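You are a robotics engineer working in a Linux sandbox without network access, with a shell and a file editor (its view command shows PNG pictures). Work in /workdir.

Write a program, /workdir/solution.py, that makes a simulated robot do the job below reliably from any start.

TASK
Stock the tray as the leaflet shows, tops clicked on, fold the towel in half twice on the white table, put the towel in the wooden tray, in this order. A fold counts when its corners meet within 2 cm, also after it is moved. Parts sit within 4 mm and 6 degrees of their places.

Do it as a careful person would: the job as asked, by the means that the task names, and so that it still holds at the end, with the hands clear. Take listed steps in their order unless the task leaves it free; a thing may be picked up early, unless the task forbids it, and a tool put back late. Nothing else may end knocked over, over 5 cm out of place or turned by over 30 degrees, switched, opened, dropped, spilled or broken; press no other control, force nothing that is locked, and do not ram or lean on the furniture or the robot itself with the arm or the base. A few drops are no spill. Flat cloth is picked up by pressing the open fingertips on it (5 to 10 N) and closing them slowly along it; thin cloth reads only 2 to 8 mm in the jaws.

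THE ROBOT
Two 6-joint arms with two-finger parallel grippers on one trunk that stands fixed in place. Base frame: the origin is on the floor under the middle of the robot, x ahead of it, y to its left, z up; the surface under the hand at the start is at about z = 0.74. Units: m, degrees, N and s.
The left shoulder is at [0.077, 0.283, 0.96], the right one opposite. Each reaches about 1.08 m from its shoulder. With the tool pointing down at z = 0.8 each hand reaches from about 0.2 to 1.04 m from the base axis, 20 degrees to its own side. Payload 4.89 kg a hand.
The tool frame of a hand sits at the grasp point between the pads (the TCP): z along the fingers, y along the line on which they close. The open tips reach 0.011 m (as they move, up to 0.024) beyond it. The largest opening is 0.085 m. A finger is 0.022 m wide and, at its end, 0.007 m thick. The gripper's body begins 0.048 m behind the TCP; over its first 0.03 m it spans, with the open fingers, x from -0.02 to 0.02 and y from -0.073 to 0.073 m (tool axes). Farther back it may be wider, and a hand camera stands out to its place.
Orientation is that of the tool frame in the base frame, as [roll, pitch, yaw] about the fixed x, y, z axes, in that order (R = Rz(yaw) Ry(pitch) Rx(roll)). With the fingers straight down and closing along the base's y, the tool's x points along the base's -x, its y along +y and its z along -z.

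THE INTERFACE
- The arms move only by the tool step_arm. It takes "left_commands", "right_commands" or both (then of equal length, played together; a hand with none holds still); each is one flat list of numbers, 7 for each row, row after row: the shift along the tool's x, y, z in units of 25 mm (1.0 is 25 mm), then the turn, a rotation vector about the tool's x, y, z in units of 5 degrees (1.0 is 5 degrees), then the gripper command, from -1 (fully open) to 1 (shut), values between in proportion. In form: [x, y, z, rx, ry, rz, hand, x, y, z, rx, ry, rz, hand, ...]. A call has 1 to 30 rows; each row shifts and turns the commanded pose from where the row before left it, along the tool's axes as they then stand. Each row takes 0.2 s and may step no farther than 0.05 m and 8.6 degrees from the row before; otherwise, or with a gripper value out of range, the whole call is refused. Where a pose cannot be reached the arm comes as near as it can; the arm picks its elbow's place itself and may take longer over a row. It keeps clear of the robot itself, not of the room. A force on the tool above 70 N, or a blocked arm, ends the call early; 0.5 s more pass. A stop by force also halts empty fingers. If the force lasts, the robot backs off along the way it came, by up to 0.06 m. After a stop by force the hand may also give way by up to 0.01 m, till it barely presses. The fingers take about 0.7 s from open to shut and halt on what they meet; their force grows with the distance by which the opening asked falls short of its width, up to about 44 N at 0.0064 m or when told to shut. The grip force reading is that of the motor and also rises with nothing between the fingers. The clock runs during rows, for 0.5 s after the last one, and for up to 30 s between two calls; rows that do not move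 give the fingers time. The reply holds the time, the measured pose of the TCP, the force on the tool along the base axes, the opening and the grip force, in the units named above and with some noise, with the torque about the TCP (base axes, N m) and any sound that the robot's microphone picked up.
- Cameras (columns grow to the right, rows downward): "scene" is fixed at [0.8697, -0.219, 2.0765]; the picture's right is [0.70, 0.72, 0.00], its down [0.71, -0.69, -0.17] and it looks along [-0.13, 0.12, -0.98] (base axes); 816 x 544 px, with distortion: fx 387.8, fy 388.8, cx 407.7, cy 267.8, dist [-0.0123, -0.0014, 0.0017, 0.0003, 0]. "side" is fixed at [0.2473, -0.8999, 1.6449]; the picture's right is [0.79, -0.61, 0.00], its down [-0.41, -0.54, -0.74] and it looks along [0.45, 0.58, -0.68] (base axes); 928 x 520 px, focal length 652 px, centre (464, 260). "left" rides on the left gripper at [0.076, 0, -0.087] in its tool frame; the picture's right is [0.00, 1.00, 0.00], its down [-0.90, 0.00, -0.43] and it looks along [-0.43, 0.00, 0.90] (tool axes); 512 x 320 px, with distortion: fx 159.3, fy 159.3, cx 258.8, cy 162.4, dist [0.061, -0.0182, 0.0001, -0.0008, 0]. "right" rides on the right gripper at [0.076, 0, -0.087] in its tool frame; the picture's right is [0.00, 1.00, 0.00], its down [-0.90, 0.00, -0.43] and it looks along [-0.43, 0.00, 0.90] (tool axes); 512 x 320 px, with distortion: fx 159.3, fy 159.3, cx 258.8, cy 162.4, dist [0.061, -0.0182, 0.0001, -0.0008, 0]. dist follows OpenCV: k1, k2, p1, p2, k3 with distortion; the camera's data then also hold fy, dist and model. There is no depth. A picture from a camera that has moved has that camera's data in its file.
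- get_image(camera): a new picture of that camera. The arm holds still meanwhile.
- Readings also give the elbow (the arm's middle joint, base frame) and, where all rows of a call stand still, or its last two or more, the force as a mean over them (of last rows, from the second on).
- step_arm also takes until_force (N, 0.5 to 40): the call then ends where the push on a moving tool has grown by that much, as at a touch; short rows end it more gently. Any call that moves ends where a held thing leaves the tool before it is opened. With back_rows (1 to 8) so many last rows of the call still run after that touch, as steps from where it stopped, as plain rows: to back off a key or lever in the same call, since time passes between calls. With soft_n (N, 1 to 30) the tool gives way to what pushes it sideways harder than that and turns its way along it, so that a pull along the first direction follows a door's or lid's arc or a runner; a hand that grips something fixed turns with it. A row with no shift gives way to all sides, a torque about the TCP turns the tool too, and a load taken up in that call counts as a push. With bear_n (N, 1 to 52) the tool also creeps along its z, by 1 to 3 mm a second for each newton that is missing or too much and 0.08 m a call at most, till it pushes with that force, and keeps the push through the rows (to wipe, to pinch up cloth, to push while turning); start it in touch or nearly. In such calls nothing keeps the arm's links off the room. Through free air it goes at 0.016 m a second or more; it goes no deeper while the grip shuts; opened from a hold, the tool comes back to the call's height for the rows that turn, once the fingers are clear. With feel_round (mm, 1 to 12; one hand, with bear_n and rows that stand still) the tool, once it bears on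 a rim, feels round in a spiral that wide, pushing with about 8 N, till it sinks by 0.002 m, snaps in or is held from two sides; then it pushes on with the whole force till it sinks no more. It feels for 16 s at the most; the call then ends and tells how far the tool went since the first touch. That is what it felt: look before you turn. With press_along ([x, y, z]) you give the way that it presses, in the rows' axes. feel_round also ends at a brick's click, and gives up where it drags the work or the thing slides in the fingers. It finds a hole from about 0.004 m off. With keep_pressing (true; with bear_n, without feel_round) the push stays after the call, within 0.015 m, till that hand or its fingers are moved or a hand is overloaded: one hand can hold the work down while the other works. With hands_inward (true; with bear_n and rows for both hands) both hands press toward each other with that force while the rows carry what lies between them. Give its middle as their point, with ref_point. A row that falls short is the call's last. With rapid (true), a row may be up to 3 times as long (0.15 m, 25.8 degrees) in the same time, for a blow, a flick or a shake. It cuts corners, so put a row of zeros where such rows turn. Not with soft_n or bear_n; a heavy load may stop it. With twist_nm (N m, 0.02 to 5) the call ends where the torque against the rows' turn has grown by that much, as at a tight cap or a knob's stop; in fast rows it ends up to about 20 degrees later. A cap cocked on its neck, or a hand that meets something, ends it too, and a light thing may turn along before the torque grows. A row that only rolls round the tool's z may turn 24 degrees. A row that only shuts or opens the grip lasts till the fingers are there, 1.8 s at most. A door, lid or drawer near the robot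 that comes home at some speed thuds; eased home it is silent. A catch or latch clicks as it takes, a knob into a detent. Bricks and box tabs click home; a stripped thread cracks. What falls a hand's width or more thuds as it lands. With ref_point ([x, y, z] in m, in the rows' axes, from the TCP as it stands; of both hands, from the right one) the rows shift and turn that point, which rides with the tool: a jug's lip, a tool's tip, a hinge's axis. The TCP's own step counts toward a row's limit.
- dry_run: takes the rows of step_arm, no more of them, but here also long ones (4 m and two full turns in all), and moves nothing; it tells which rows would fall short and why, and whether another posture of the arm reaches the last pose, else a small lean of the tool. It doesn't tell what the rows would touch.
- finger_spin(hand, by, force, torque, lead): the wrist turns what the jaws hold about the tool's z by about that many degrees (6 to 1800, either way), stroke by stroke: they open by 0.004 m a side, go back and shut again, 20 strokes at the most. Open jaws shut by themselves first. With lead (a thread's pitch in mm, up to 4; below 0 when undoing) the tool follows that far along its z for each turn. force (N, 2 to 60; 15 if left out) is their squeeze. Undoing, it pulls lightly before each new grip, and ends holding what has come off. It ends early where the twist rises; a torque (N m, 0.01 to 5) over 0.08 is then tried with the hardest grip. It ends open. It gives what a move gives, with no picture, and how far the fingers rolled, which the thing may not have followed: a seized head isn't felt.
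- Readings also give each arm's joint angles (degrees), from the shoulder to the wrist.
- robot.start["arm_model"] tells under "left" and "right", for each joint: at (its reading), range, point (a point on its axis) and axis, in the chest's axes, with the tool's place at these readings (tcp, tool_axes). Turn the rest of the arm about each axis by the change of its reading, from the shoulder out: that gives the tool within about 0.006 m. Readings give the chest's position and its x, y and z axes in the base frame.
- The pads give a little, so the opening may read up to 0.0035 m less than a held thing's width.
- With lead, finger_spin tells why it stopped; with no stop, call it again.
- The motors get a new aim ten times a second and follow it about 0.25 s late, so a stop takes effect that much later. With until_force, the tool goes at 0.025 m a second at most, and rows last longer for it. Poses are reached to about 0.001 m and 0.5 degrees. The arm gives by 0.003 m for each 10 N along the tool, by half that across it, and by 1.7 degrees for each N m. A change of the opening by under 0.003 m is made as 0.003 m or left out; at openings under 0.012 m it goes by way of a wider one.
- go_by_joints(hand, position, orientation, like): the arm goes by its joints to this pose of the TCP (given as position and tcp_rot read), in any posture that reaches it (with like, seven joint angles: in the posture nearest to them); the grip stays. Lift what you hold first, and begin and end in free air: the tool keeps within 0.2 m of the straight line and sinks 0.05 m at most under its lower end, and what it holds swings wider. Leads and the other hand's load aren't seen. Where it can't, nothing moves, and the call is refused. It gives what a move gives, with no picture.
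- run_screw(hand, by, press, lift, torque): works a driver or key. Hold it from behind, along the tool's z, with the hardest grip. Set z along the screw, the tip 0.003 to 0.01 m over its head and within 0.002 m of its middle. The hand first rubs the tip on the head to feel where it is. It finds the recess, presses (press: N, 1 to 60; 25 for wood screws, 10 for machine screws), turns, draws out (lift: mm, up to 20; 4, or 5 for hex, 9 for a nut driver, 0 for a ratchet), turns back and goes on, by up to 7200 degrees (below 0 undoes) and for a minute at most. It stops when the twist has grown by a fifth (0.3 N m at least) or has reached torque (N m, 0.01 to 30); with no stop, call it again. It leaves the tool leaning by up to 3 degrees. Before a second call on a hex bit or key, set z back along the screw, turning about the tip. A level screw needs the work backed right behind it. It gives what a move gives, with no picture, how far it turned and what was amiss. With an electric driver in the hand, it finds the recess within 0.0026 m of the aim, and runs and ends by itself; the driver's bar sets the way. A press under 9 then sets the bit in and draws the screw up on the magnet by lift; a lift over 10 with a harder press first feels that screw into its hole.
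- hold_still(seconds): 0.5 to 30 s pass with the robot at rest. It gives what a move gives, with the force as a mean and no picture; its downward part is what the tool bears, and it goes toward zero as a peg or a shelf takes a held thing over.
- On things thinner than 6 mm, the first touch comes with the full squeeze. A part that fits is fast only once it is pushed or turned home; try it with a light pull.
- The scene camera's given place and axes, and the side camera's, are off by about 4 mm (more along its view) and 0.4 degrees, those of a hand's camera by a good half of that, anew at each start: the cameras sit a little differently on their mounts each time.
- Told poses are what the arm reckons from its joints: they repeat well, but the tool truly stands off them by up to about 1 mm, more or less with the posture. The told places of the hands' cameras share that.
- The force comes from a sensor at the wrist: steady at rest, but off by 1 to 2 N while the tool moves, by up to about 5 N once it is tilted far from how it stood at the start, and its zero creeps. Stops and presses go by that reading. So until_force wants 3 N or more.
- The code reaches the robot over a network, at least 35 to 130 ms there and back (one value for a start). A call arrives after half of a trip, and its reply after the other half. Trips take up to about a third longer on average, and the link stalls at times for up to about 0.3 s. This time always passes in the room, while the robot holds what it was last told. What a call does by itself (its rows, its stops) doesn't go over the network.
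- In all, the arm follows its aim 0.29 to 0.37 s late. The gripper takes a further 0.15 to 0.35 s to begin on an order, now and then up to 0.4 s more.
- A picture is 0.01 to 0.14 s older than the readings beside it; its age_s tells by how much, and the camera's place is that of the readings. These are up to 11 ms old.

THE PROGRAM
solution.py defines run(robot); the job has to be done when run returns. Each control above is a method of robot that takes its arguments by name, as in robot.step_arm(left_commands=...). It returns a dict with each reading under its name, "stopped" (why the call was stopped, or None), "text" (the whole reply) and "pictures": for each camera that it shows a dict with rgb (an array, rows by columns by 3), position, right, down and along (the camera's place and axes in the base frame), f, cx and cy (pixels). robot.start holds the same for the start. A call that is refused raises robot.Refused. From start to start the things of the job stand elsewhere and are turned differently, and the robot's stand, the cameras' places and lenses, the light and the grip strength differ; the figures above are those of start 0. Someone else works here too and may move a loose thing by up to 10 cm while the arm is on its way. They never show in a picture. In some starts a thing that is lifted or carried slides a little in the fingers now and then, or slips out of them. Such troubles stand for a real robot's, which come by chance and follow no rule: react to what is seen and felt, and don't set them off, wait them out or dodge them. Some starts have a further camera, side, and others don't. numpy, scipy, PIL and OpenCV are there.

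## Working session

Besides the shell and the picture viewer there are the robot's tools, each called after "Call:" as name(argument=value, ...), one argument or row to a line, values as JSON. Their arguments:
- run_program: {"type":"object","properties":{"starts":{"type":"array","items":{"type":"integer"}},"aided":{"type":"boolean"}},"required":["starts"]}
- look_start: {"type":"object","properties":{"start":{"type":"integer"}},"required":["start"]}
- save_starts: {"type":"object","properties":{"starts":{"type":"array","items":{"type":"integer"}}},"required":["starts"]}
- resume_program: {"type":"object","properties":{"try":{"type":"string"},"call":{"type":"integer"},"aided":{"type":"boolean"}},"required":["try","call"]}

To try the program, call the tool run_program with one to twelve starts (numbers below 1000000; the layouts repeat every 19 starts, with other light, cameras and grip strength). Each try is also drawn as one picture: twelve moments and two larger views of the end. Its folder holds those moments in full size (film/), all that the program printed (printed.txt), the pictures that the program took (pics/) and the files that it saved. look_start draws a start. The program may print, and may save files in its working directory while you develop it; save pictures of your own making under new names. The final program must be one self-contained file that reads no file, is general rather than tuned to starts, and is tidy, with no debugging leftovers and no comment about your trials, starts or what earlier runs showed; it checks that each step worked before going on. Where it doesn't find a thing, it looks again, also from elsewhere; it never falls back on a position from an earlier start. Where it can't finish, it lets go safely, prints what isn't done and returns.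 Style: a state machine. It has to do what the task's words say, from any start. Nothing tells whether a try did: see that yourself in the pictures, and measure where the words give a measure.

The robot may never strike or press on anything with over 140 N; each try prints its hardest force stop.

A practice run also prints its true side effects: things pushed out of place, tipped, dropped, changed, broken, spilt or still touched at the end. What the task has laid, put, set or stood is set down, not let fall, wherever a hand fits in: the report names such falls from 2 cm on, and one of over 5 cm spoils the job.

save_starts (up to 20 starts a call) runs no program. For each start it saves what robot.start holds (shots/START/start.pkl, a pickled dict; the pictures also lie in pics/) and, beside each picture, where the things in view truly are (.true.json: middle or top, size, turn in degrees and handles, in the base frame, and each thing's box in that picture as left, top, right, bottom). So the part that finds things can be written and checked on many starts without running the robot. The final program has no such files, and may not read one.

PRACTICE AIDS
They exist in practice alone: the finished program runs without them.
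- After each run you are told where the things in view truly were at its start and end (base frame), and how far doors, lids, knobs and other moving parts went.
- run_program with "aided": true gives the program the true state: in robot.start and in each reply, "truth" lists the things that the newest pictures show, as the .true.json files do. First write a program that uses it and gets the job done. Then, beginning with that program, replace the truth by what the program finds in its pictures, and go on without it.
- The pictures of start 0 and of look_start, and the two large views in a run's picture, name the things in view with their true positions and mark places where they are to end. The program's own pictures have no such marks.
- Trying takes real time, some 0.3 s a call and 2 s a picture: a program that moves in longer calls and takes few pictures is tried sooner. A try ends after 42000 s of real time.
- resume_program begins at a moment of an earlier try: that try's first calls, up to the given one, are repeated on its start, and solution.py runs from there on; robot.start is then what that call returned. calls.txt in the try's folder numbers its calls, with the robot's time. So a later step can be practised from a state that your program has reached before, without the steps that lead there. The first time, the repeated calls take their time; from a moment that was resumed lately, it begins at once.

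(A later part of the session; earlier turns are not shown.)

```bash
cd /workdir; cat dev/src/i_towel.py; cat dev/src/z_main.py
```

```text
# ---------------------------------------------------------------- folding the towel

SIZES = [(LONG, SHORT), (SHORT, LONG / 2), (SHORT / 2, LONG / 2)]      # ahead and across, by the number of folds
MEET = 0.011        # how far apart the corners of a fold may be seen
FLAWS = [{"left": 40, "right": 40}, {"left": 70, "right": 400}]     # how flawed they may be, by the number of earlier folds
OVERHANG = (0.02, 0.022, 0.022)     # how far a flat corner is slid over the table's edge, by the number of folds
INSET = {"left": (0.038, 0.037, 0.037), "right": (0.038, 0.023, 0.023)}     # how far from a flat corner the fingertips take the edge
CREEP = (0.002, -0.006)     # how far held corners come forward as they are let go, by the number of folds
ROUNDS = 5      # reaches for a corner of the hanging towel, before it is laid down and taken anew


class Folder(Stocker):
    """The states that spread the towel, fold it and put it in the tray."""

    def __init__(self, robot):
        super().__init__(robot)
        self.holder, self.rounds, self.turns, self.folds = "left", 0, 0, 0
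        self.corners, self.under, self.laid, self.points, self.neat = {}, {}, {}, {}, False

    def axis(self, z):
        return at([max(self.spot(0.14)[0], 0.73), self.spot(0, 0.06)[1]], z)

    def waiting(self, hand):
        return reaching(hand, self.axis(1.15), 0, 0.17)

    def stocked(self):
        self.room.towel = np.zeros((0, 4))
        return self.gather

    def gather(self):
        self.holder, self.rounds = self.pinch_up(), 0
        return self.hang

    def regroup(self):
        """Begins the spreading anew, from where a hand still holds the towel unless that may be by several layers."""
        holders = [hand for hand in (self.holder, OTHER[self.holder]) if self.holds(hand)]
        if len(holders) > 1:
            self.rig.grip(holders.pop(), 0.04)
        self.both(self.lifted(HANDS, 0.95), pace=0.5)
        if holders and (self.folds or self.rounds > ROUNDS):
            self.travel(**{OTHER[holders[0]]: PARKED[OTHER[holders[0]]]})
            self.lay_heap(holders.pop(), self.spot(0.2, 0.04))
        self.holder, self.rounds, self.folds = (*holders, "left")[0], 0, 0
        return self.hang if holders else self.gather

    def hang(self):
        """Lets the towel hang from one hand, with the other ready before it."""
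        holder, taker = self.holder, OTHER[self.holder]
        up = {hand: within(hand, pose) for hand, pose in self.lifted(HANDS, 1.1).items()}
        self.both(up, {holder: leaning(holder, self.axis(HANG_Z[holder])), taker: self.waiting(taker)}, openings={taker: OPEN}, pace=0.6, rest=3)
        if not self.holds(holder):
            raise Trouble("the towel fell from the jaws")
        return self.take_tip

    def swings(self, hand, end):
        """The ways from which the hand can come at the end of the hanging towel."""
        able, holding = [], whole_arm(OTHER[hand], self.rig.pose(OTHER[hand]))
        for swing in range(-40, 31, 10):
            poses = [reaching(hand, end + rise * UP, swing, back, pitch) for rise, back, pitch in ((0.03, 0.13, 77), (-0.04, 0.11, 90), (0, 0, 90))]
            if self.room.clearance(hand, poses, hand_spheres(OPEN)) > 0.04 and min(between(whole_arm(hand, pose), holding) for pose in poses) > 0.05:
                able.append(swing)
        if not able:
            self.rounds = ROUNDS + 1
            raise Trouble("the end of the hanging towel is out of reach")
        return able

    def take_tip(self):
        """The free hand rises round the lowest end of the hanging towel, which is a corner, and takes it."""
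        rig, holder, taker = self.rig, self.holder, OTHER[self.holder]
        top, views = self.tip(holder), []
        self.rounds += 1
        if self.rounds > ROUNDS or not self.holds(holder):
            raise Trouble("no corner of the towel could be taken")
        end, _ = lowest_end([self.view(taker)], top)
        end = at(top, 1.27 if end is None else max(end[2], 1.0))
        able = self.swings(taker, end)
        swings = able[-1], able[len(able) // 2], able[0]
        for swing in swings:
            rig.go(taker, reaching(taker, end + 0.03 * UP, swing, 0.13), rest=2)
            views.append(self.view(taker))
        end, widths = lowest_end(views, top)
        if end is not None and apart(end, top) < 0.12:
            swing = min(self.swings(taker, end), key=lambda swing: abs(swing - swings[np.argmin(widths)]))
            rig.go(taker, reaching(taker, end - 0.04 * UP, swing, 0.11, 90), reaching(taker, end - 0.04 * UP, swing, 0.004, 90), pace=0.7)
            rig.go(taker, reaching(taker, end + 0.018 * UP, swing, 0.004, 90), pace=0.25, rest=1)
            rig.play({taker: [rig.pose(taker)] * 6}, {taker: [0.06, 0.04, 0.02, 0, 0, 0]})
            if self.holds(taker):
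                return self.lay_diagonal if top[2] - end[2] > 0.39 else self.swap
            rig.grip(taker, OPEN)
            rig.go(taker, reaching(taker, end - 0.03 * UP, swing, 0.11, 90), pace=0.7)
        yaw = azimuth(holder, top) + (0, 65, -65)[self.rounds % 3]
        self.both({holder: leaning(holder, self.axis(HANG_Z[holder]), yaw), taker: self.waiting(taker)}, pace=0.6, rest=4)
        return self.take_tip

    def swap(self):
        """The hand that held the towel leaves it to the other one."""
        self.holder = OTHER[self.holder]
        self.carry({hand: tipped(self.axis(1.26 if hand == self.holder else 1.16) + 0.09 * SIDE[hand] * LEFT,
                                 tool(-25 * SIDE[hand], 45)) for hand in HANDS}, pace=0.6)
        self.rig.grip(OTHER[self.holder], OPEN)
        return self.hang

    def lay_diagonal(self):
        """Stretches the towel between two opposite corners and lays it down, the other two trailing."""
        self.grips, self.lag, self.skew = TIP_GRIPS, {}, 0.0
        self.lines = {hand: self.spot(0, 0.06 + 0.19 * SIDE[hand])[1] for hand in HANDS}
        self.carry(self.stage(0.1, 0.4, 90), pace=0.5, rest=1)
        if self.stretch(np.hypot(LONG, SHORT)) < 0.44:
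            return self.swap
        self.lines = {hand: y - 0.02 * SIDE[hand] for hand, y in self.lines.items()}
        self.drape(0.24, 0.09)
        return self.take_flap

    def take_flap(self):
        """One hand lets go and takes the trailing corner that shares a short edge with the other hand's."""
        rig, middle = self.rig, (self.tip("left") + self.tip("right")) / 2
        outward = {hand: 180 - 12 * SIDE[hand] for hand in HANDS}
        cloths = {hand: Cloth(self.view(hand), at(middle + [-0.14, 0.12 * SIDE[hand], 0], TABLE_Z + 0.002), 0.12) for hand in HANDS}
        tips = {hand: cloth.extreme(outward[hand]) for hand, cloth in cloths.items() if cloth.there or not cloths[OTHER[hand]].there}
        side = min(tips, key=lambda hand: tips[hand][0])
        hand, inward = OTHER[side], -heading(outward[side])
        self.carry(self.stage(0.29, 0.03, 90), pace=0.3)
        rig.grip(hand, 0.04, rows=2)
        for opening in (0.038, 0.05):
            cloth = self.cloths({hand: tips[side] - 0.03 * SIDE[side] * LEFT}, 0.1)[hand]
            corner = cloth.corner(outward[side])
            point = (corner.point + 0.008 * inward if corner.neat else cloth.extreme(outward[side])) + 0.71 * opening * inward
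            if self.pinch(hand, point, 78 * SIDE[side], opening, 0.015):
                self.holder = side
                return self.spread
        raise Trouble("the towel's third corner did not come up in the jaws")

    def spread(self):
        """Lays the towel out from the two corners of a short edge. The hand that has its corner by the very tip lags behind,
        and is turned another way if the side under it comes to lie tucked in."""
        side, self.lag, self.turns = SIDE[self.holder], {self.holder: 0.06}, 0
        for yaw, tucked in ((-50, 0.015), (70, 0.04)):
            self.grips = {**TIP_GRIPS, self.holder: upright_grip(yaw * side, -12 * side)}
            self.lines = {hand: self.spot(0, 0.08 * SIDE[hand] + 0.035 * side)[1] for hand in HANDS}
            self.carry(self.lifted(HANDS, 0.92), self.stage(0.1, LONG + 0.09, 90), pace=0.5, rest=1)
            if not 0.16 < self.stretch(SHORT + 0.03) < SHORT + 0.015:
                raise Trouble("the hands do not hold a short edge of the towel")
            self.drape(LONG + 0.01, 0.03)
            self.draw_back()
            if apart(*(Cloth(self.view(hand), p).corner(OUTWARD[hand]).point for hand, p in self.near_places().items())) > SHORT - tucked:
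                return self.leave_flat
        self.holder = OTHER[self.holder]
        raise Trouble("the towel's side stays tucked in")

    def draw_back(self):
        """Draws up what still hangs over the table's edge, then holds the towel's end over its near half."""
        half = SIZES[self.folds][0] / 2 - 0.015
        rises = [(0.255, 0.07)] if self.folds else [(0.3, 0.08), (0.31, 0.245), (0.31, 0.19)]
        self.carry(*(self.stage(*place, 90, foot=0.04 + half) for place in rises + [(0.04 + 0.75 * half, 0.8 * half)]), pace=0.35, rest=2)

    def leave_flat(self):
        """Lays the held end down, pointing away, so that the near end can be taken."""
        self.carry(self.stage(0.2, 0.075, 90), self.stage(0.27, 0.012, 102), pace=0.35)
        self.let_slide([0.025, 0, 0.025])
        return self.take_edge

    def near_places(self):
        """Where the towel's near corners should lie."""
        return {hand: self.spot(0.03, SIZES[self.folds][1] / 2 * SIDE[hand], 0.001 + 0.003 * self.folds) for hand in HANDS}

    def near_corners(self, cloths):
        """The towel's near corners, and whether the edge between them lies flat."""
        corners = {hand: (cloth.stacked if self.folds else cloth.corner)(OUTWARD[hand]) for hand, cloth in cloths.items()}
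        gap = apart(corners["left"].point, corners["right"].point)
        neat = all(corner.neat for corner in corners.values()) and abs(gap - SIZES[self.folds][1]) < (0.02 if self.folds else 0.012)
        if self.folds == 1 and not neat or not SIZES[self.folds][1] - 0.04 < gap < SHORT + 0.04:
            raise Trouble("the towel's near edge does not lie as it should")
        return corners, neat

    def take_edge(self):
        """Brings the near edge over the table's edge and takes its corners by their faces."""
        self.corners, self.neat = self.near_corners(self.cloths(self.near_places()))
        self.turns += 1
        if self.turns > 3:
            raise Trouble("the towel does not come to lie flat")

        def find(cloth, hand):
            if not self.corners[hand].neat:
                return cloth.extreme(180 - 30 * SIDE[hand])
            seen = cloth.outline(OUTWARD[hand])
            return min(seen + 0.003 * AHEAD, cloth.flattened(OUTWARD[hand], seen, self.corners[hand].pattern), key=lambda p: p[0])

        overhangs = {hand: OVERHANG[self.folds] if corner.neat else 0.016 for hand, corner in self.corners.items()}
        insets = {hand: INSET[hand][self.folds] if corner.neat else 0.022 for hand, corner in self.corners.items()}
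        self.points = self.bring_out({hand: corner.point for hand, corner in self.corners.items()}, overhangs, find)
        if self.scoop({hand: p[1] - insets[hand] * SIDE[hand] for hand, p in self.points.items()}):
            return self.stow if self.folds == 2 else self.lay_out
        self.let_slide(-0.04 * AHEAD)
        return self.take_edge

    def lay_out(self):
        """Turns the towel over, which draws its other end flat."""
        long, wide = SIZES[self.folds]
        self.carry(self.stage(0.0, 0.1, 70), self.stage(0.02, 0.25, 90), self.stage(0.0, long + 0.04, 90), pace=0.5)
        self.stretch(wide)
        self.drape(long - 0.02, 0.012)
        if self.neat:
            return self.fold_over
        self.draw_back()
        return self.leave_flat

    def fold_over(self):
        """The held corners are brought back onto the near ones."""
        half, places = SIZES[self.folds][0] / 2 - 0.015, self.near_places()
        held = {hand: Cloth(self.view(hand), at(self.tip(hand), places[hand][2])).beyond(SIDE[hand], self.tip(hand), self.corners[hand].pattern[::-1])
                for hand in HANDS}
        depth, across = np.mean(list(held.values()), axis=0)
        self.lag = {hand: held[hand][0] - depth for hand in HANDS}
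        self.skew = np.degrees(2 * self.lag["right"] / (self.lines["left"] - self.lines["right"]))
        self.draw_back()
        self.under, neat = self.near_corners({hand: Cloth(self.view(hand), places[hand]) for hand in HANDS})
        if not neat:
            return self.leave_flat
        left, right = (self.under[hand].point for hand in HANDS)
        ahead, self.skew = (left[0] + right[0]) / 2 - self.spot(0)[0], bearing(left - right) - 90
        aside = (left[1] + right[1]) / 2 + (DRAPED - ahead) * np.radians(self.skew) - across - np.mean(list(self.lines.values()))
        self.lines = {hand: y + aside for hand, y in self.lines.items()}
        self.carry(*(self.stage(ahead + depth + CREEP[self.folds] + more, height, dip, foot=ahead + half)
                     for more, height, dip in ((0.54 * half, 0.75 * half, 75), (0.15 * half, 0.42 * half, 60), (0, 0.014 + 0.003 * self.folds, self.dip))),
                   pace=0.3, rest=1)
        self.let_slide(-0.045 * AHEAD)
        return self.check_fold

    def check_fold(self):
        """The corners that were laid have to lie flat and on those under them."""
        for hand, cloth in self.cloths({hand: corner.point + 0.003 * UP for hand, corner in self.under.items()}).items():
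            self.laid[hand] = cloth.uppermost(OUTWARD[hand], cloth.outline(OUTWARD[hand]), self.corners[hand].pattern)
        if any(apart(corner.point, self.under[hand].point) > MEET or corner.flaw > FLAWS[self.folds][hand] for hand, corner in self.laid.items()):
            raise Trouble("the corners of the fold do not meet")
        self.folds, self.turns = self.folds + 1, 0
        return self.turn_round if self.folds == 1 else self.take_edge

    def turn_round(self):
        """Turns the once folded towel a quarter round on the table, under the fingertips of both hands."""
        left, right = (self.laid[hand].point for hand in HANDS)
        skew = bearing(left - right) - 90
        middle = (left + right) / 2 + LONG / 4 * heading(skew)
        self.press_on({hand: middle + SIDE[hand] * turn(UP, skew) @ [-0.07, 0.107, 0] for hand in HANDS}, 45)
        poses, shift, stages = {hand: self.rig.pose(hand) for hand in HANDS}, at(self.spot(0.18) - middle, 0), []
        for share in np.linspace(0, 1, 13)[1:]:
            T = turn(UP, -share * (90 + skew))
            stages.append({hand: (middle + shift * min(2.5 * share, 1) + T @ (p - middle), T @ R) for hand, (p, R) in poses.items()})
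        self.both(*stages, pace=0.4, bear_n=4, rest=1)
        return self.take_edge

    def stow(self):
        """Carries the towel to the tray and lays it in, its folded edge first, then draws it straight."""
        goal, hang, floor = self.room.hollow(), SHORT / 2 - 0.02, TRAY_FLOOR - TABLE_Z
        far = goal[0] - self.spot(0)[0] + HOLLOW[0] / 2 - 0.012
        self.carry(self.stage(0.02, 0.09, 60), self.stage(far - 0.05, 0.19, 75), pace=0.4)
        self.lines = {hand: y + goal[1] - np.mean([p[1] for p in self.points.values()]) for hand, y in self.lines.items()}
        self.carry(self.stage(far - 0.05, 0.19, 75), self.stage(far, 0.17, 75), pace=0.4, rest=3)
        self.carry(*(self.stage(far - (hang + 0.01) * np.cos(a), floor + 0.014 + (hang - 0.014) * np.sin(a), 64 + 11 * np.sin(a))
                     for a in np.radians([90, 70, 50, 25, 0])), pace=0.25, rest=1)
        self.let_slide([-0.032, 0, 0.003])
        return self.check_tray

    def check_tray(self):
        """The towel has to lie in the tray's compartment, no larger than it was folded, its uppermost corners on the others."""
        self.both(self.lifted(HANDS, 0.9), pace=0.6)
        self.rig.go("left", PARKED["left"])
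        cloth = self.cloths({"right": self.room.hollow() + [-0.04, 0, 0.008]})["right"]
        corners = {hand: cloth.outline(OUTWARD[hand]) for hand in HANDS}
        size = np.diff(np.percentile(cloth.points, [0.2, 99.8], axis=0), axis=0)[0]
        if np.percentile(self.room.in_hollow(cloth.points @ np.eye(2, 3)), 0.2) < -0.006 or np.abs(size - SIZES[2]).max() > 0.03:
            raise Trouble("the towel does not lie folded in the tray")
        if any(apart(cloth.uppermost(OUTWARD[hand], p, self.laid[hand].pattern).point, p) > 0.018 for hand, p in corners.items()):
            raise Trouble("the towel's corners have come apart in the tray")
        return self.finish

    def finish(self):
        self.travel(OPEN, **PARKED)


# ---------------------------------------------------------------- the whole job

PATIENCE = 14       # troubles borne in the stocking, and as many again with the towel


class Job(Folder):
    def run(self):
        state, troubles, rounds = self.overview, Counter(), Counter()
        while state:
            try:
                rounds[state.__name__] += 1
                if rounds[state.__name__] > {"uncover": 4, "make_room": 8}.get(state.__name__, 80):
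                    raise Trouble(f"{state.__name__} does not help")
                state = state()
            except (Trouble, self.rig.robot.Refused) as trouble:
                print(trouble)
                troubles[bool(self.steps)] += 1
                if troubles[bool(self.steps)] > PATIENCE:
                    return self.give_up()
                state = self.regroup if not self.steps else self.overview if state in (self.overview, self.calibrate) else self.recover

    def give_up(self):
        """Lets go safely and tells what is not done."""
        undone = [f"the {name} for well {well + 1}" for name, well in self.steps] + ["a fold of the towel"] * (2 - self.folds)
        print("Not done: " + ", ".join(undone + ["the towel in the tray"]))
        for hand in HANDS if self.room else ():
            try:
                if self.has(hand):
                    self.set_down(hand)
                elif self.holds(hand):
                    self.lay_heap(hand, self.spot(0.2))
                self.travel(OPEN, **{hand: PARKED[hand]})
            except (Trouble, self.rig.robot.Refused) as trouble:
                print(trouble)


def run(robot):
    Job(robot).run()
```

```bash
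cd /workdir; cat dev/src/f_cloth.py; cat dev/r.py; cat dev/hooks.py; cat dev/r_lab27.py; cat dev/build.py
```

```text
# ---------------------------------------------------------------- seeing the towel

LONG, SHORT, CHECK = 0.44, 0.293, 0.0493
LONG_MARGINS, SHORT_MARGINS = (0.0075, 0.039), (0.015, 0.0305)     # from an edge to the first stripe along it
PATTERNS = [(a, b)[::order] for a in LONG_MARGINS for b in SHORT_MARGINS for order in (1, -1)]


def largest(mask, link):
    """The largest patch of a mask, its pieces linked over the kernel link."""
    count, labels, stats, _ = cv2.connectedComponentsWithStats(cv2.dilate(np.uint8(mask), link))
    return mask & (labels == 1 + stats[1:, cv2.CC_STAT_AREA].argmax()) if count > 1 else mask


def edge_ways(outward):
    """The ways out over the two edges of a corner that points toward this bearing."""
    return np.array([heading(outward + a)[:2] for a in (-45, 45)])


@dataclass
class Corner:
    point: np.ndarray
    pattern: tuple      # the margins at the edges to the right and to the left of the way in which it points
    flaw: float         # the area (mm2) on which the stripes are not as on a flat corner

    @property
    def neat(self):
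        return self.flaw < 50


class Cloth:
    """The towel as a view sees it lying round a point."""

    def __init__(self, view, point, reach=0.2):
        self.chart, self.z = Chart(point - reach, point + reach, 0.001), point[2]
        colours, self.seen = self.chart.draw(view, self.z)
        self.red = redness(colours) * self.seen
        stripes = largest(cv2.morphologyEx(np.uint8(self.red > 0.055), cv2.MORPH_OPEN, self.chart.disc(0.002)) > 0, self.chart.disc(0.004))
        smooth, ring = cv2.GaussianBlur(self.red, (0, 0), 1.2), cv2.circle(np.zeros((51, 51), np.uint8), (25, 25), 25, 1)
        _, _, stats, middles = cv2.connectedComponentsWithStats(np.uint8(stripes & (smooth > np.clip(1.7 * cv2.dilate(smooth, ring), 0.1, 0.33))))
        self.crossings = self.chart.low + middles[1:][stats[1:, cv2.CC_STAT_AREA] > 70, ::-1] * self.chart.step
        self.points = self.chart.xy[stripes]
        self.there = len(self.points) > 150

    def extreme(self, outward):
        """The red point that stands out farthest toward this bearing."""
        if not self.there:
            raise Trouble("the towel is not where it should be")
        return at(self.points[np.argsort(self.points @ heading(outward)[:2])[-12:]].mean(0), self.z)

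    def outline(self, outward):
        """The corner of all that is red, for cloth that lies about square to the table."""
        near = self.points[np.linalg.norm(self.points - self.extreme(outward)[:2], axis=1) < 0.065]
        signs = np.sign(heading(outward)[:2])
        return at(np.sort(near * signs, axis=0)[-10:].mean(0) * signs, self.z)

    def crossing(self, near):
        if not len(self.crossings):
            raise Trouble("the towel's checks are not to be seen")
        return self.crossings[np.linalg.norm(self.crossings - near, axis=1).argmin()]

    def fit(self, crossing, outward, pattern, border):
        """The corner of this pattern beyond a crossing. border: the width that is to be bare round it."""
        ways = edge_ways(outward)
        steps = np.array([crossing - self.crossing(crossing - CHECK * way) for way in ways]) / CHECK
        if np.linalg.norm(steps - ways, axis=1).max() > 0.5 or min(pattern) < 0:
            return Corner(self.extreme(outward), pattern, np.inf)
        point = crossing + pattern @ unit(steps)
        inside = np.stack(np.meshgrid(*[np.arange(-border, a + CHECK + 0.008, 0.001) for a in pattern]), -1)
        off = np.abs((inside - pattern + CHECK / 2) % CHECK - CHECK / 2).min(-1)
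        places = crossing + (pattern - inside) @ steps
        red, seen = self.chart.read(self.red, places), self.chart.read(self.seen, places) > 0.5
        stripe, bare = (off < 0.005) & (inside.min(-1) > 0.003), (off > 0.0115) | (inside.min(-1) < -0.003)
        wrong = stripe & seen & (red < 0.025) | bare & (red > 0.06)
        return Corner(at(point, self.z), pattern, np.count_nonzero(wrong))

    def corner(self, outward):
        """The corner of a single layer that points toward this bearing."""
        crossing = self.crossing(1000 * heading(outward)[:2])
        best = min((self.fit(crossing, outward, pattern, 0.02) for pattern in PATTERNS), key=lambda corner: corner.flaw)
        return best if best.neat else Corner(self.extreme(180 + (outward - 180) * 2 / 3), best.pattern, best.flaw)

    def stacked(self, outward):
        """The corner of several layers that points toward this bearing. Its stripes may be five times as flawed."""
        point, ways = self.outline(outward), edge_ways(outward)
        crossing = self.crossing(point[:2] - 0.037 * ways.sum(0))
        pattern = tuple(ways @ (point[:2] - crossing))
        corner = self.fit(crossing, outward, pattern, 0.02)
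        return Corner(point, pattern, corner.flaw / 5)

    def uppermost(self, outward, near, pattern):
        """The corner of the uppermost layer, which has this pattern and lies near that point."""
        return self.fit(self.crossing(near[:2] - pattern @ edge_ways(outward)), outward, pattern, 0.0)

    def skew(self, near):
        """By how many degrees the stripes near a point are turned from the base's axes."""
        close = self.crossings[np.linalg.norm(self.crossings - near[:2], axis=1) < 0.125] @ [1, 1j]
        steps = (close[:, None] - close).ravel()
        return np.degrees(np.angle(np.sum(steps[np.abs(np.abs(steps) - CHECK) < 0.006] ** 4))) / 4

    def flattened(self, outward, near, pattern):
        """Where a corner that droops or is held up near that point would lie flat, told from the crossings well inside it."""
        ways = edge_ways(outward + self.skew(near))
        inner = near[:2] - (np.array(pattern) + CHECK) @ ways
        close = self.crossings[np.linalg.norm(self.crossings - self.crossing(inner), axis=1) < 0.08]
        return near + at(np.median(((close - inner) @ ways.T + CHECK / 2) % CHECK - CHECK / 2, axis=0) @ ways, 0)

    def beyond(self, side, tip, pattern):
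        """How far the corner that is held at tip reaches beyond it, ahead and to the left, along the stripes."""
        axes = turn(UP, self.skew(tip))
        ahead = (self.flattened(45 * side, at(tip + [0.031, 0.028 * side, 0], self.z), pattern) - tip) @ axes[:, 0]
        along, across = ((self.points - tip[:2]) @ axes[:2, :2]).T
        return ahead, side * np.sort(side * across[(along > -0.1) & (along < -0.025)])[-20:].mean()


def hanging(view, top):
    """The rays to the stripes of the cloth that hangs from top, and where they pass its plumb line; None if it is not seen."""
    red = cv2.morphologyEx(np.uint8((redness(view.rgb / view.white) > 0.07) * view.free), cv2.MORPH_OPEN, np.ones((2, 2)))
    rays, ahead = view.rays(np.dstack(np.indices(red.shape, float)[::-1])), at(top - view.position, 0)
    points = view.position + rays * (ahead @ ahead / np.maximum(rays @ ahead, 1e-6))[..., None]
    cloth = largest((red > 0) & (np.linalg.norm((points - top)[..., :2], axis=-1) < 0.13) & (points[..., 2] > top[2] - 0.55), np.ones((25, 25)))
    return points[cloth] if np.count_nonzero(cloth) > 100 else None


def lowest_end(views, top):
    """Where the stripes of the cloth that hangs from top end, and how wide each view sees it just above."""
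    rows, ends, widths = list(0.05 * np.c_[np.eye(2), top[:2]]), [], []
    for view in views:
        points = hanging(view, top)
        if points is None:
            return None, []
        end = points[np.argsort(points[:, 2])[:15]].mean(0)
        across = unit(np.cross(UP, end - view.position))
        rows.append([*across[:2], across @ end])
        ends.append(end)
        widths.append(np.ptp(points[points[:, 2] < end[2] + 0.03] @ across))
    xy = np.linalg.lstsq(np.array(rows)[:, :2], np.array(rows)[:, 2], rcond=None)[0]
    heights = [v.position[2] + (end - v.position)[2] * apart(xy, v.position) / apart(end, v.position) for v, end in zip(views, ends)]
    return at(xy, np.median(heights)), widths
PATIENCE = 18; _LIMIT[0] = 8400
_check_tray = Job.check_tray
def check_tray(self):
    following = _check_tray(self)
    print('whole job done at', round(self.rig.reply['time']))
    if _time.time() - _T0 > 6200: return following
    log('STATE regroup'); self.folds = 0
    return self.gather
Job.check_tray = check_tray


# ======== development hooks
import time as _time, pickle as _pickle, functools as _ft, os as _os, traceback as _tb
_LOG = open('log.txt', 'w'); _T0 = _time.time(); _J = []; _N = [0]; _LIMIT = [4200]
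def log(*a):
    print(f'[{_time.time()-_T0:.0f}|{_J[0].rig.reply["time"] if _J else 0:.0f}|c{_N[0]}]', *a, file=_LOG, flush=True)
def _mm(v): return np.round(np.array(v) * 1000, 1).tolist()
class _Robot:
    def __init__(s, r): s.r = r; s.start = r.start; s.truth = r.start.get('truth'); s.n = 0
    def __getattr__(s, k):
        f = getattr(s.r, k)
        def g(**kw):
            if _time.time() - _T0 > _LIMIT[0]: raise TimeoutError('dev time limit')
            r = f(**kw); _N[0] += 1
            if k == 'get_image':
                s.truth = r.get('truth'); s.n += 1
                return r
            if k == 'dry_run':
                log('    dry_run', r['text'][:150]); return r
            extra = [l[:170] for l in r['text'].split('\n') if not l.startswith(('left_', 'right_', 'chest', 'time')) and 'joints allow' not in l and 'as was asked' not in l]
            opts = {a: b for a, b in kw.items() if 'commands' not in a and a != 'press_along'}
            hs = [h for h in HANDS if h + '_commands' in kw] or HANDS
            log('   ', k, len(kw.get(hs[0] + '_commands', [])) // 7, opts or '', *[f"{h[0].upper()} {_mm(r[h+'_position'])} F{r[h+'_contact_force']} w{r[h+'_width']*1000:.1f}" for h in hs], extra or '')
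            return r
        return g
    Refused = property(lambda s: s.r.Refused)
def _wrap(cls, name, after=None):
    f = getattr(cls, name)
    @_ft.wraps(f)
    def g(self, *a, **k):
        if after is None: log('STATE', name, getattr(self, 'steps', [])[:1])
        try: r = f(self, *a, **k)
        except Trouble as t:
            log('TROUBLE in', name, t); raise
        if after: after(self, r, *a, **k)
        return r
    setattr(cls, name, g)
_TN = {'oil': 'oil cruet', 'vinegar': 'vinegar cruet', 'salt': 'salt shaker', 'pepper': 'pepper shaker', 'top': 'shaker top', 'pourer': 'pourer'}
def _err(self, part):
    T = [t for t in (self.rig.robot.truth or []) if t['name'] == _TN[part.name] and 'centre' in t]
    if not T: return ''
    c = part.point(part.kind.shape.height / 2); t = min(T, key=lambda t: np.linalg.norm(c - t['centre']))
    return f"err {_mm(c - t['centre'])} tilt {t['tilt']}"
def _save_view(self, v, camera):
    k = self.rig.robot.n
    st = dict(v.__dict__); st['rgb'] = v.rgb.astype(np.uint8); st['free'] = v.free > 0; del st['slopes']
    st.update(camera=camera, poses={h: self.rig.pose(h) for h in HANDS}, widths={h: self.rig.width(h) for h in HANDS}, truth=self.rig.robot.truth)
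    _os.makedirs('views', exist_ok=True); _pickle.dump(st, open(f'views/{k:03d}.pkl', 'wb')); log('    view', k, camera)
_wrap(Worker, 'view', _save_view)
_wrap(Worker, 'examine', lambda s, r, hand, part, *a, **k: log('  examine', hand, part.name, r, _mm(part.foot), f'dir {bearing(part.axes[:,2]):.0f} score {part.score:.2f}', _err(s, part)))
_wrap(Worker, 'lower', lambda s, r, *a, **k: log('  lower', _mm(r)))
_wrap(Stocker, 'inventory', lambda s, r, views: log('  inventory', [(p.name, _mm(p.foot[:2]), round(float(p.score), 2)) for p in s.room.loose], 'tray', np.round(s.room.tray, 4), 'table', np.round(s.room.table, 4), {k: _mm(m) for k, m in s.mount.items()}))
def _towel():
    for t in _J[0].rig.robot.truth or []:
        if t['name'] == 'towel' and 'own_corners' in t: return np.array(t['own_corners'])
def _i(v): return np.round(np.array(v) * 1000).astype(int).tolist()
def _near(p):
    c = _towel()
    if c is None: return ''
    k = np.linalg.norm(c - p, axis=1).argmin(); return f'c{k} err {_i(p - c[k])}'
_wrap(Cloth, 'corner', lambda s, r, o: log('  corner', o, _i(r.point), r.pattern, 'flaw', r.flaw, _near(r.point)))
_wrap(Cloth, 'uppermost', lambda s, r, o, n, p: log('  uppermost', o, _i(r.point), _i(r.pattern), 'flaw', r.flaw, _near(r.point)))
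_wrap(Cloth, 'stacked', lambda s, r, o: log('  stacked', o, _i(r.point), _i(r.pattern), 'flaw', r.flaw, _near(r.point)))
_wrap(Cloth, 'flattened', lambda s, r, o, n, p: log('  flattened', o, _i(r), 'near', _i(n), _near(r)))
_wrap(Cloth, 'beyond', lambda s, r, *a: log('  beyond', _i(r)))
_wrap(ClothWorker, 'stretch', lambda s, r, most: log('  stretch', _i(r)))
_wrap(ClothWorker, 'pinch', lambda s, r, hand, p, *a: log('  pinch', hand, r, _i(p), _mm(s.rig.width(hand))))
_wrap(ClothWorker, 'scoop', lambda s, r, l: log('  scoop', r, [_mm(s.rig.width(h)) for h in HANDS]))
_le = lowest_end
def lowest_end(views, top):
    r = _le(views, top)
    if len(views) > 1: log('  lowest_end', r[0] is not None and (_i(r[0]), _i(top[2] - r[0][2]), _near(r[0])), _i(r[1]))
    return r
def _truth(self, *a):
    if not self.rig.robot.start.get('truth') and not _os.environ.get('PICS'): return
    for cam in ('scene', 'side'):
        if cam in self.rig.robot.start['pictures']:
            self.view(cam); c = _towel()
            if c is not None: break
    if c is None: return log('  TRUE none')
    hs = []
    for h in HANDS:
        if self.holds(h):
            d = c - self.tip(h); k = np.linalg.norm(d, axis=1).argmin(); hs.append(f'{h[0].upper()}:c{k}{_i(d[k] @ self.rig.pose(h)[1])}')
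    log('  TRUE', str(_i(c - self.spot(0))).replace(' ', ''), *hs)
_TOWEL = 'hang take_tip lay_diagonal take_flap spread leave_flat take_edge lay_out fold_over turn_round stow finish uncover'.split()
for _n in STATES:
    if _n in _TOWEL: _wrap(Job, _n, _truth)
    _wrap(Job, _n)
def _dump(job, name):
    room = dict(job.room.__dict__); room['loose'] = [p.__dict__ for p in room['loose']]; 
    rest = {k: v for k, v in job.__dict__.items() if k in ('fallen', 'grips', 'lines', 'holder', 'rounds', 'turns', 'folds', 'points', 'stack', 'neat', 'lag', 'skew', 'unrolled', 'dip', 'pinches', 'missed')}
    cs = {k: {h: c.__dict__ for h, c in getattr(job, k).items()} for k in ('corners', 'under', 'laid')}
    _pickle.dump(dict(room=room, mount=job.mount, steps=job.steps, opening=job.rig.opening, rest=rest, cs=cs), open(name, 'wb'))
def _load(job, name):
    d = _pickle.load(open(name, 'rb')); job.room = Room(None, None, None, None); job.room.__dict__.update(d['room'])
    job.room.loose = [Part(**p) for p in job.room.loose]
    job.mount, job.steps, job.rig.opening = d['mount'], d['steps'], d['opening']
    job.__dict__.update(d.get('rest', {}))
    for k, v in d.get('cs', {}).items(): setattr(job, k, {h: Corner(**c) for h, c in v.items()})
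def _dumping(name):
    f = getattr(Job, name)
    @_ft.wraps(f)
    def g(self):
        _dump(self, f'state_{_N[0]}.pkl'); return f(self)
    setattr(Job, name, g)
for _n in 'choose survey gather hang lay_diagonal spread take_edge lay_out check_fold turn_round stow'.split(): _dumping(_n)
def run(robot):
    job = Job(_Robot(robot)); _J.append(job)
    try: job.run()
    except Exception:
        log(_tb.format_exc()); print(_tb.format_exc()[-300:])
def _resume(robot, file, state, patience=1, prep=None):
    global _T0; _T0 = _time.time()
    global PATIENCE
    PATIENCE = patience
    job = Job(_Robot(robot)); _J.append(job); _load(job, '/workdir/runs/' + file)
    job.rig.opening = {h: job.rig.width(h) if job.rig.width(h) > 0.012 else 0.0 for h in HANDS}
    if prep: prep(job)
    job.overview = getattr(job, state)
    try: job.run()
    except Exception:
        log(_tb.format_exc()); print(_tb.format_exc()[-300:])
def _auto(robot, cases, patience=1, prep=None):
    """cases: (run, call, state); picks the one whose time fits"""
    def when(run, call): return float(open(f'/workdir/runs/{run}/calls.txt').read().split('\n')[call - 1].split()[1])
    run, call, state = min(cases, key=lambda c: abs(when(*c[:2]) - robot.start['time']))
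    _resume(robot, f'{run}/state_{call}.pkl', state, patience, prep)
PATIENCE = 14; _LIMIT[0] = 10800; _LAB = 1550
_SC = [(.016, [(.005, .019)]), (.020, [(.004, .015)]), (.020, [(.005, .011)]), (.024, [(.003, .013)]), (.020, [(.008, .012), (.004, .016)])]
_PA = [('P0', .002, ((.54, .75, 75), (.15, .42, 60))), ('P1', -.007, ((.54, .75, 75), (.15, .42, 60))), ('P2', -.003, ((.48, .77, 75), (.26, .62, 66), (.1, .41, 58), (.03, .23, 52)))]
_K = [0, 0]
_take_edge, _fold_over = Job.take_edge, Job.fold_over
def take_edge(self):
    global OVERHANG, _PATH
    if not _K[0]: _K[:] = [int(self.room.tray[0] * 1e5) % 5 + 1, int(self.room.tray[1] * 1e5) % 3]
    lab = not self.folds and self.rig.reply['time'] < _LAB - 50
    v = _K[0] % 5 if lab else 1
    OVERHANG, _PATH = (_SC[v][0], .022, .022), _SC[v][1]
    _K[0] += 1; log('VARIANT', v, 'folds', self.folds)
    return _take_edge(self)
def scoop(self, lines):
    stages, face = self.approach(lines), -0.005
    def stage(ahead, height, opening=OPEN): return self.stage(ahead, height, self.dip, opening)
    if self.both(*stages[:3], openings=dict.fromkeys(HANDS, OPEN), rest=1) or self.both(stages[3], stage(face - 0.008, -0.033), pace=0.3):
        raise Trouble("the hands did not get under the table's edge")
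    if self.both(stage(face, -0.033), pace=0.05, until_force=4):
        face -= 0.006
        self.both(stage(face, -0.033))
    self.both(stage(face, 0.007), *(stage(*p) for p in _PATH), pace=0.15)
    self.view('left'); self.view('right')
    if _towel() is not None: log('  OPENSCOOP', str(_i(_towel() - self.spot(0))).replace(' ', ''))
    widths = np.r_[np.linspace(OPEN, 0, 8)[1:], 0, 0]
    self.rig.play({hand: [stage(*_PATH[-1], w)[hand] for w in (OPEN, *widths[:-1])] for hand in HANDS}, dict.fromkeys(HANDS, widths))
    log('  scoop', all(self.holds(hand) for hand in HANDS), [_mm(self.rig.width(h)) for h in HANDS])
    _truth(self)
    return all(self.holds(hand) for hand in HANDS)
def fold_over(self):
    if self.folds or self.rig.reply['time'] > _LAB: return _fold_over(self)
    log('STATE lab')
    half, places = SIZES[self.folds][0] / 2 - 0.015, self.near_places()
    held = {hand: Cloth(self.view(hand), at(self.tip(hand), places[hand][2])).beyond(SIDE[hand], self.tip(hand), self.corners[hand].pattern[::-1]) for hand in HANDS}
    depth, across = np.mean(list(held.values()), axis=0)
    self.lag = {hand: held[hand][0] - depth for hand in HANDS}
    skew, lines = np.degrees(2 * self.lag["right"] / (self.lines["left"] - self.lines["right"])), self.lines
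    self.skew, self.turns = skew, 0
    self.draw_back()
    for _ in range(2):
        under, neat = self.near_corners({hand: Cloth(self.view(hand), places[hand]) for hand in HANDS})
        if not neat: break
        left, right = (under[hand].point for hand in HANDS)
        ahead, self.skew = (left[0] + right[0]) / 2 - self.spot(0)[0], bearing(left - right) - 90
        aside = (left[1] + right[1]) / 2 + (DRAPED - ahead) * np.radians(self.skew) - across - np.mean(list(self.lines.values()))
        self.lines = {hand: y + aside for hand, y in self.lines.items()}
        name, creep, path = _PA[_K[1] % 3]; _K[1] += 1
        stages = [self.stage(ahead + depth + creep + more * half, height * half, dip, foot=ahead + half) for more, height, dip in (*path, (0, .014 / half, self.dip))]
        self.carry(*stages, pace=0.3, rest=1)
        self.view('left'); self.view('right'); log('  DESCENT', name, self.rig.robot.n)
        self.carry(*stages[-2::-1], pace=0.5)
        self.skew, self.lines = skew, lines
        self.draw_back()
    return self.leave_flat
Job.take_edge, Job.fold_over, Job.scoop = take_edge, fold_over, scoop
import glob,sys,re
src=''.join(open(f).read() for f in sorted(glob.glob('/workdir/dev/src/*.py')))
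open('/workdir/dev/core.py','w').write(src)
if 'final' not in sys.argv:
    states=sorted(set(re.findall(r'(?:return|else|=) self\.(\w+)(?=\n| if |,)',src))&set(re.findall(r'def (\w+)\(self\):',src)))
    src+=f'\nSTATES={states}\n'+open('/workdir/dev/hooks.py').read()
    for f in sys.argv[1:]: src+=open(f).read()
    print(states)
open('/workdir/solution.py','w').write(src)
```

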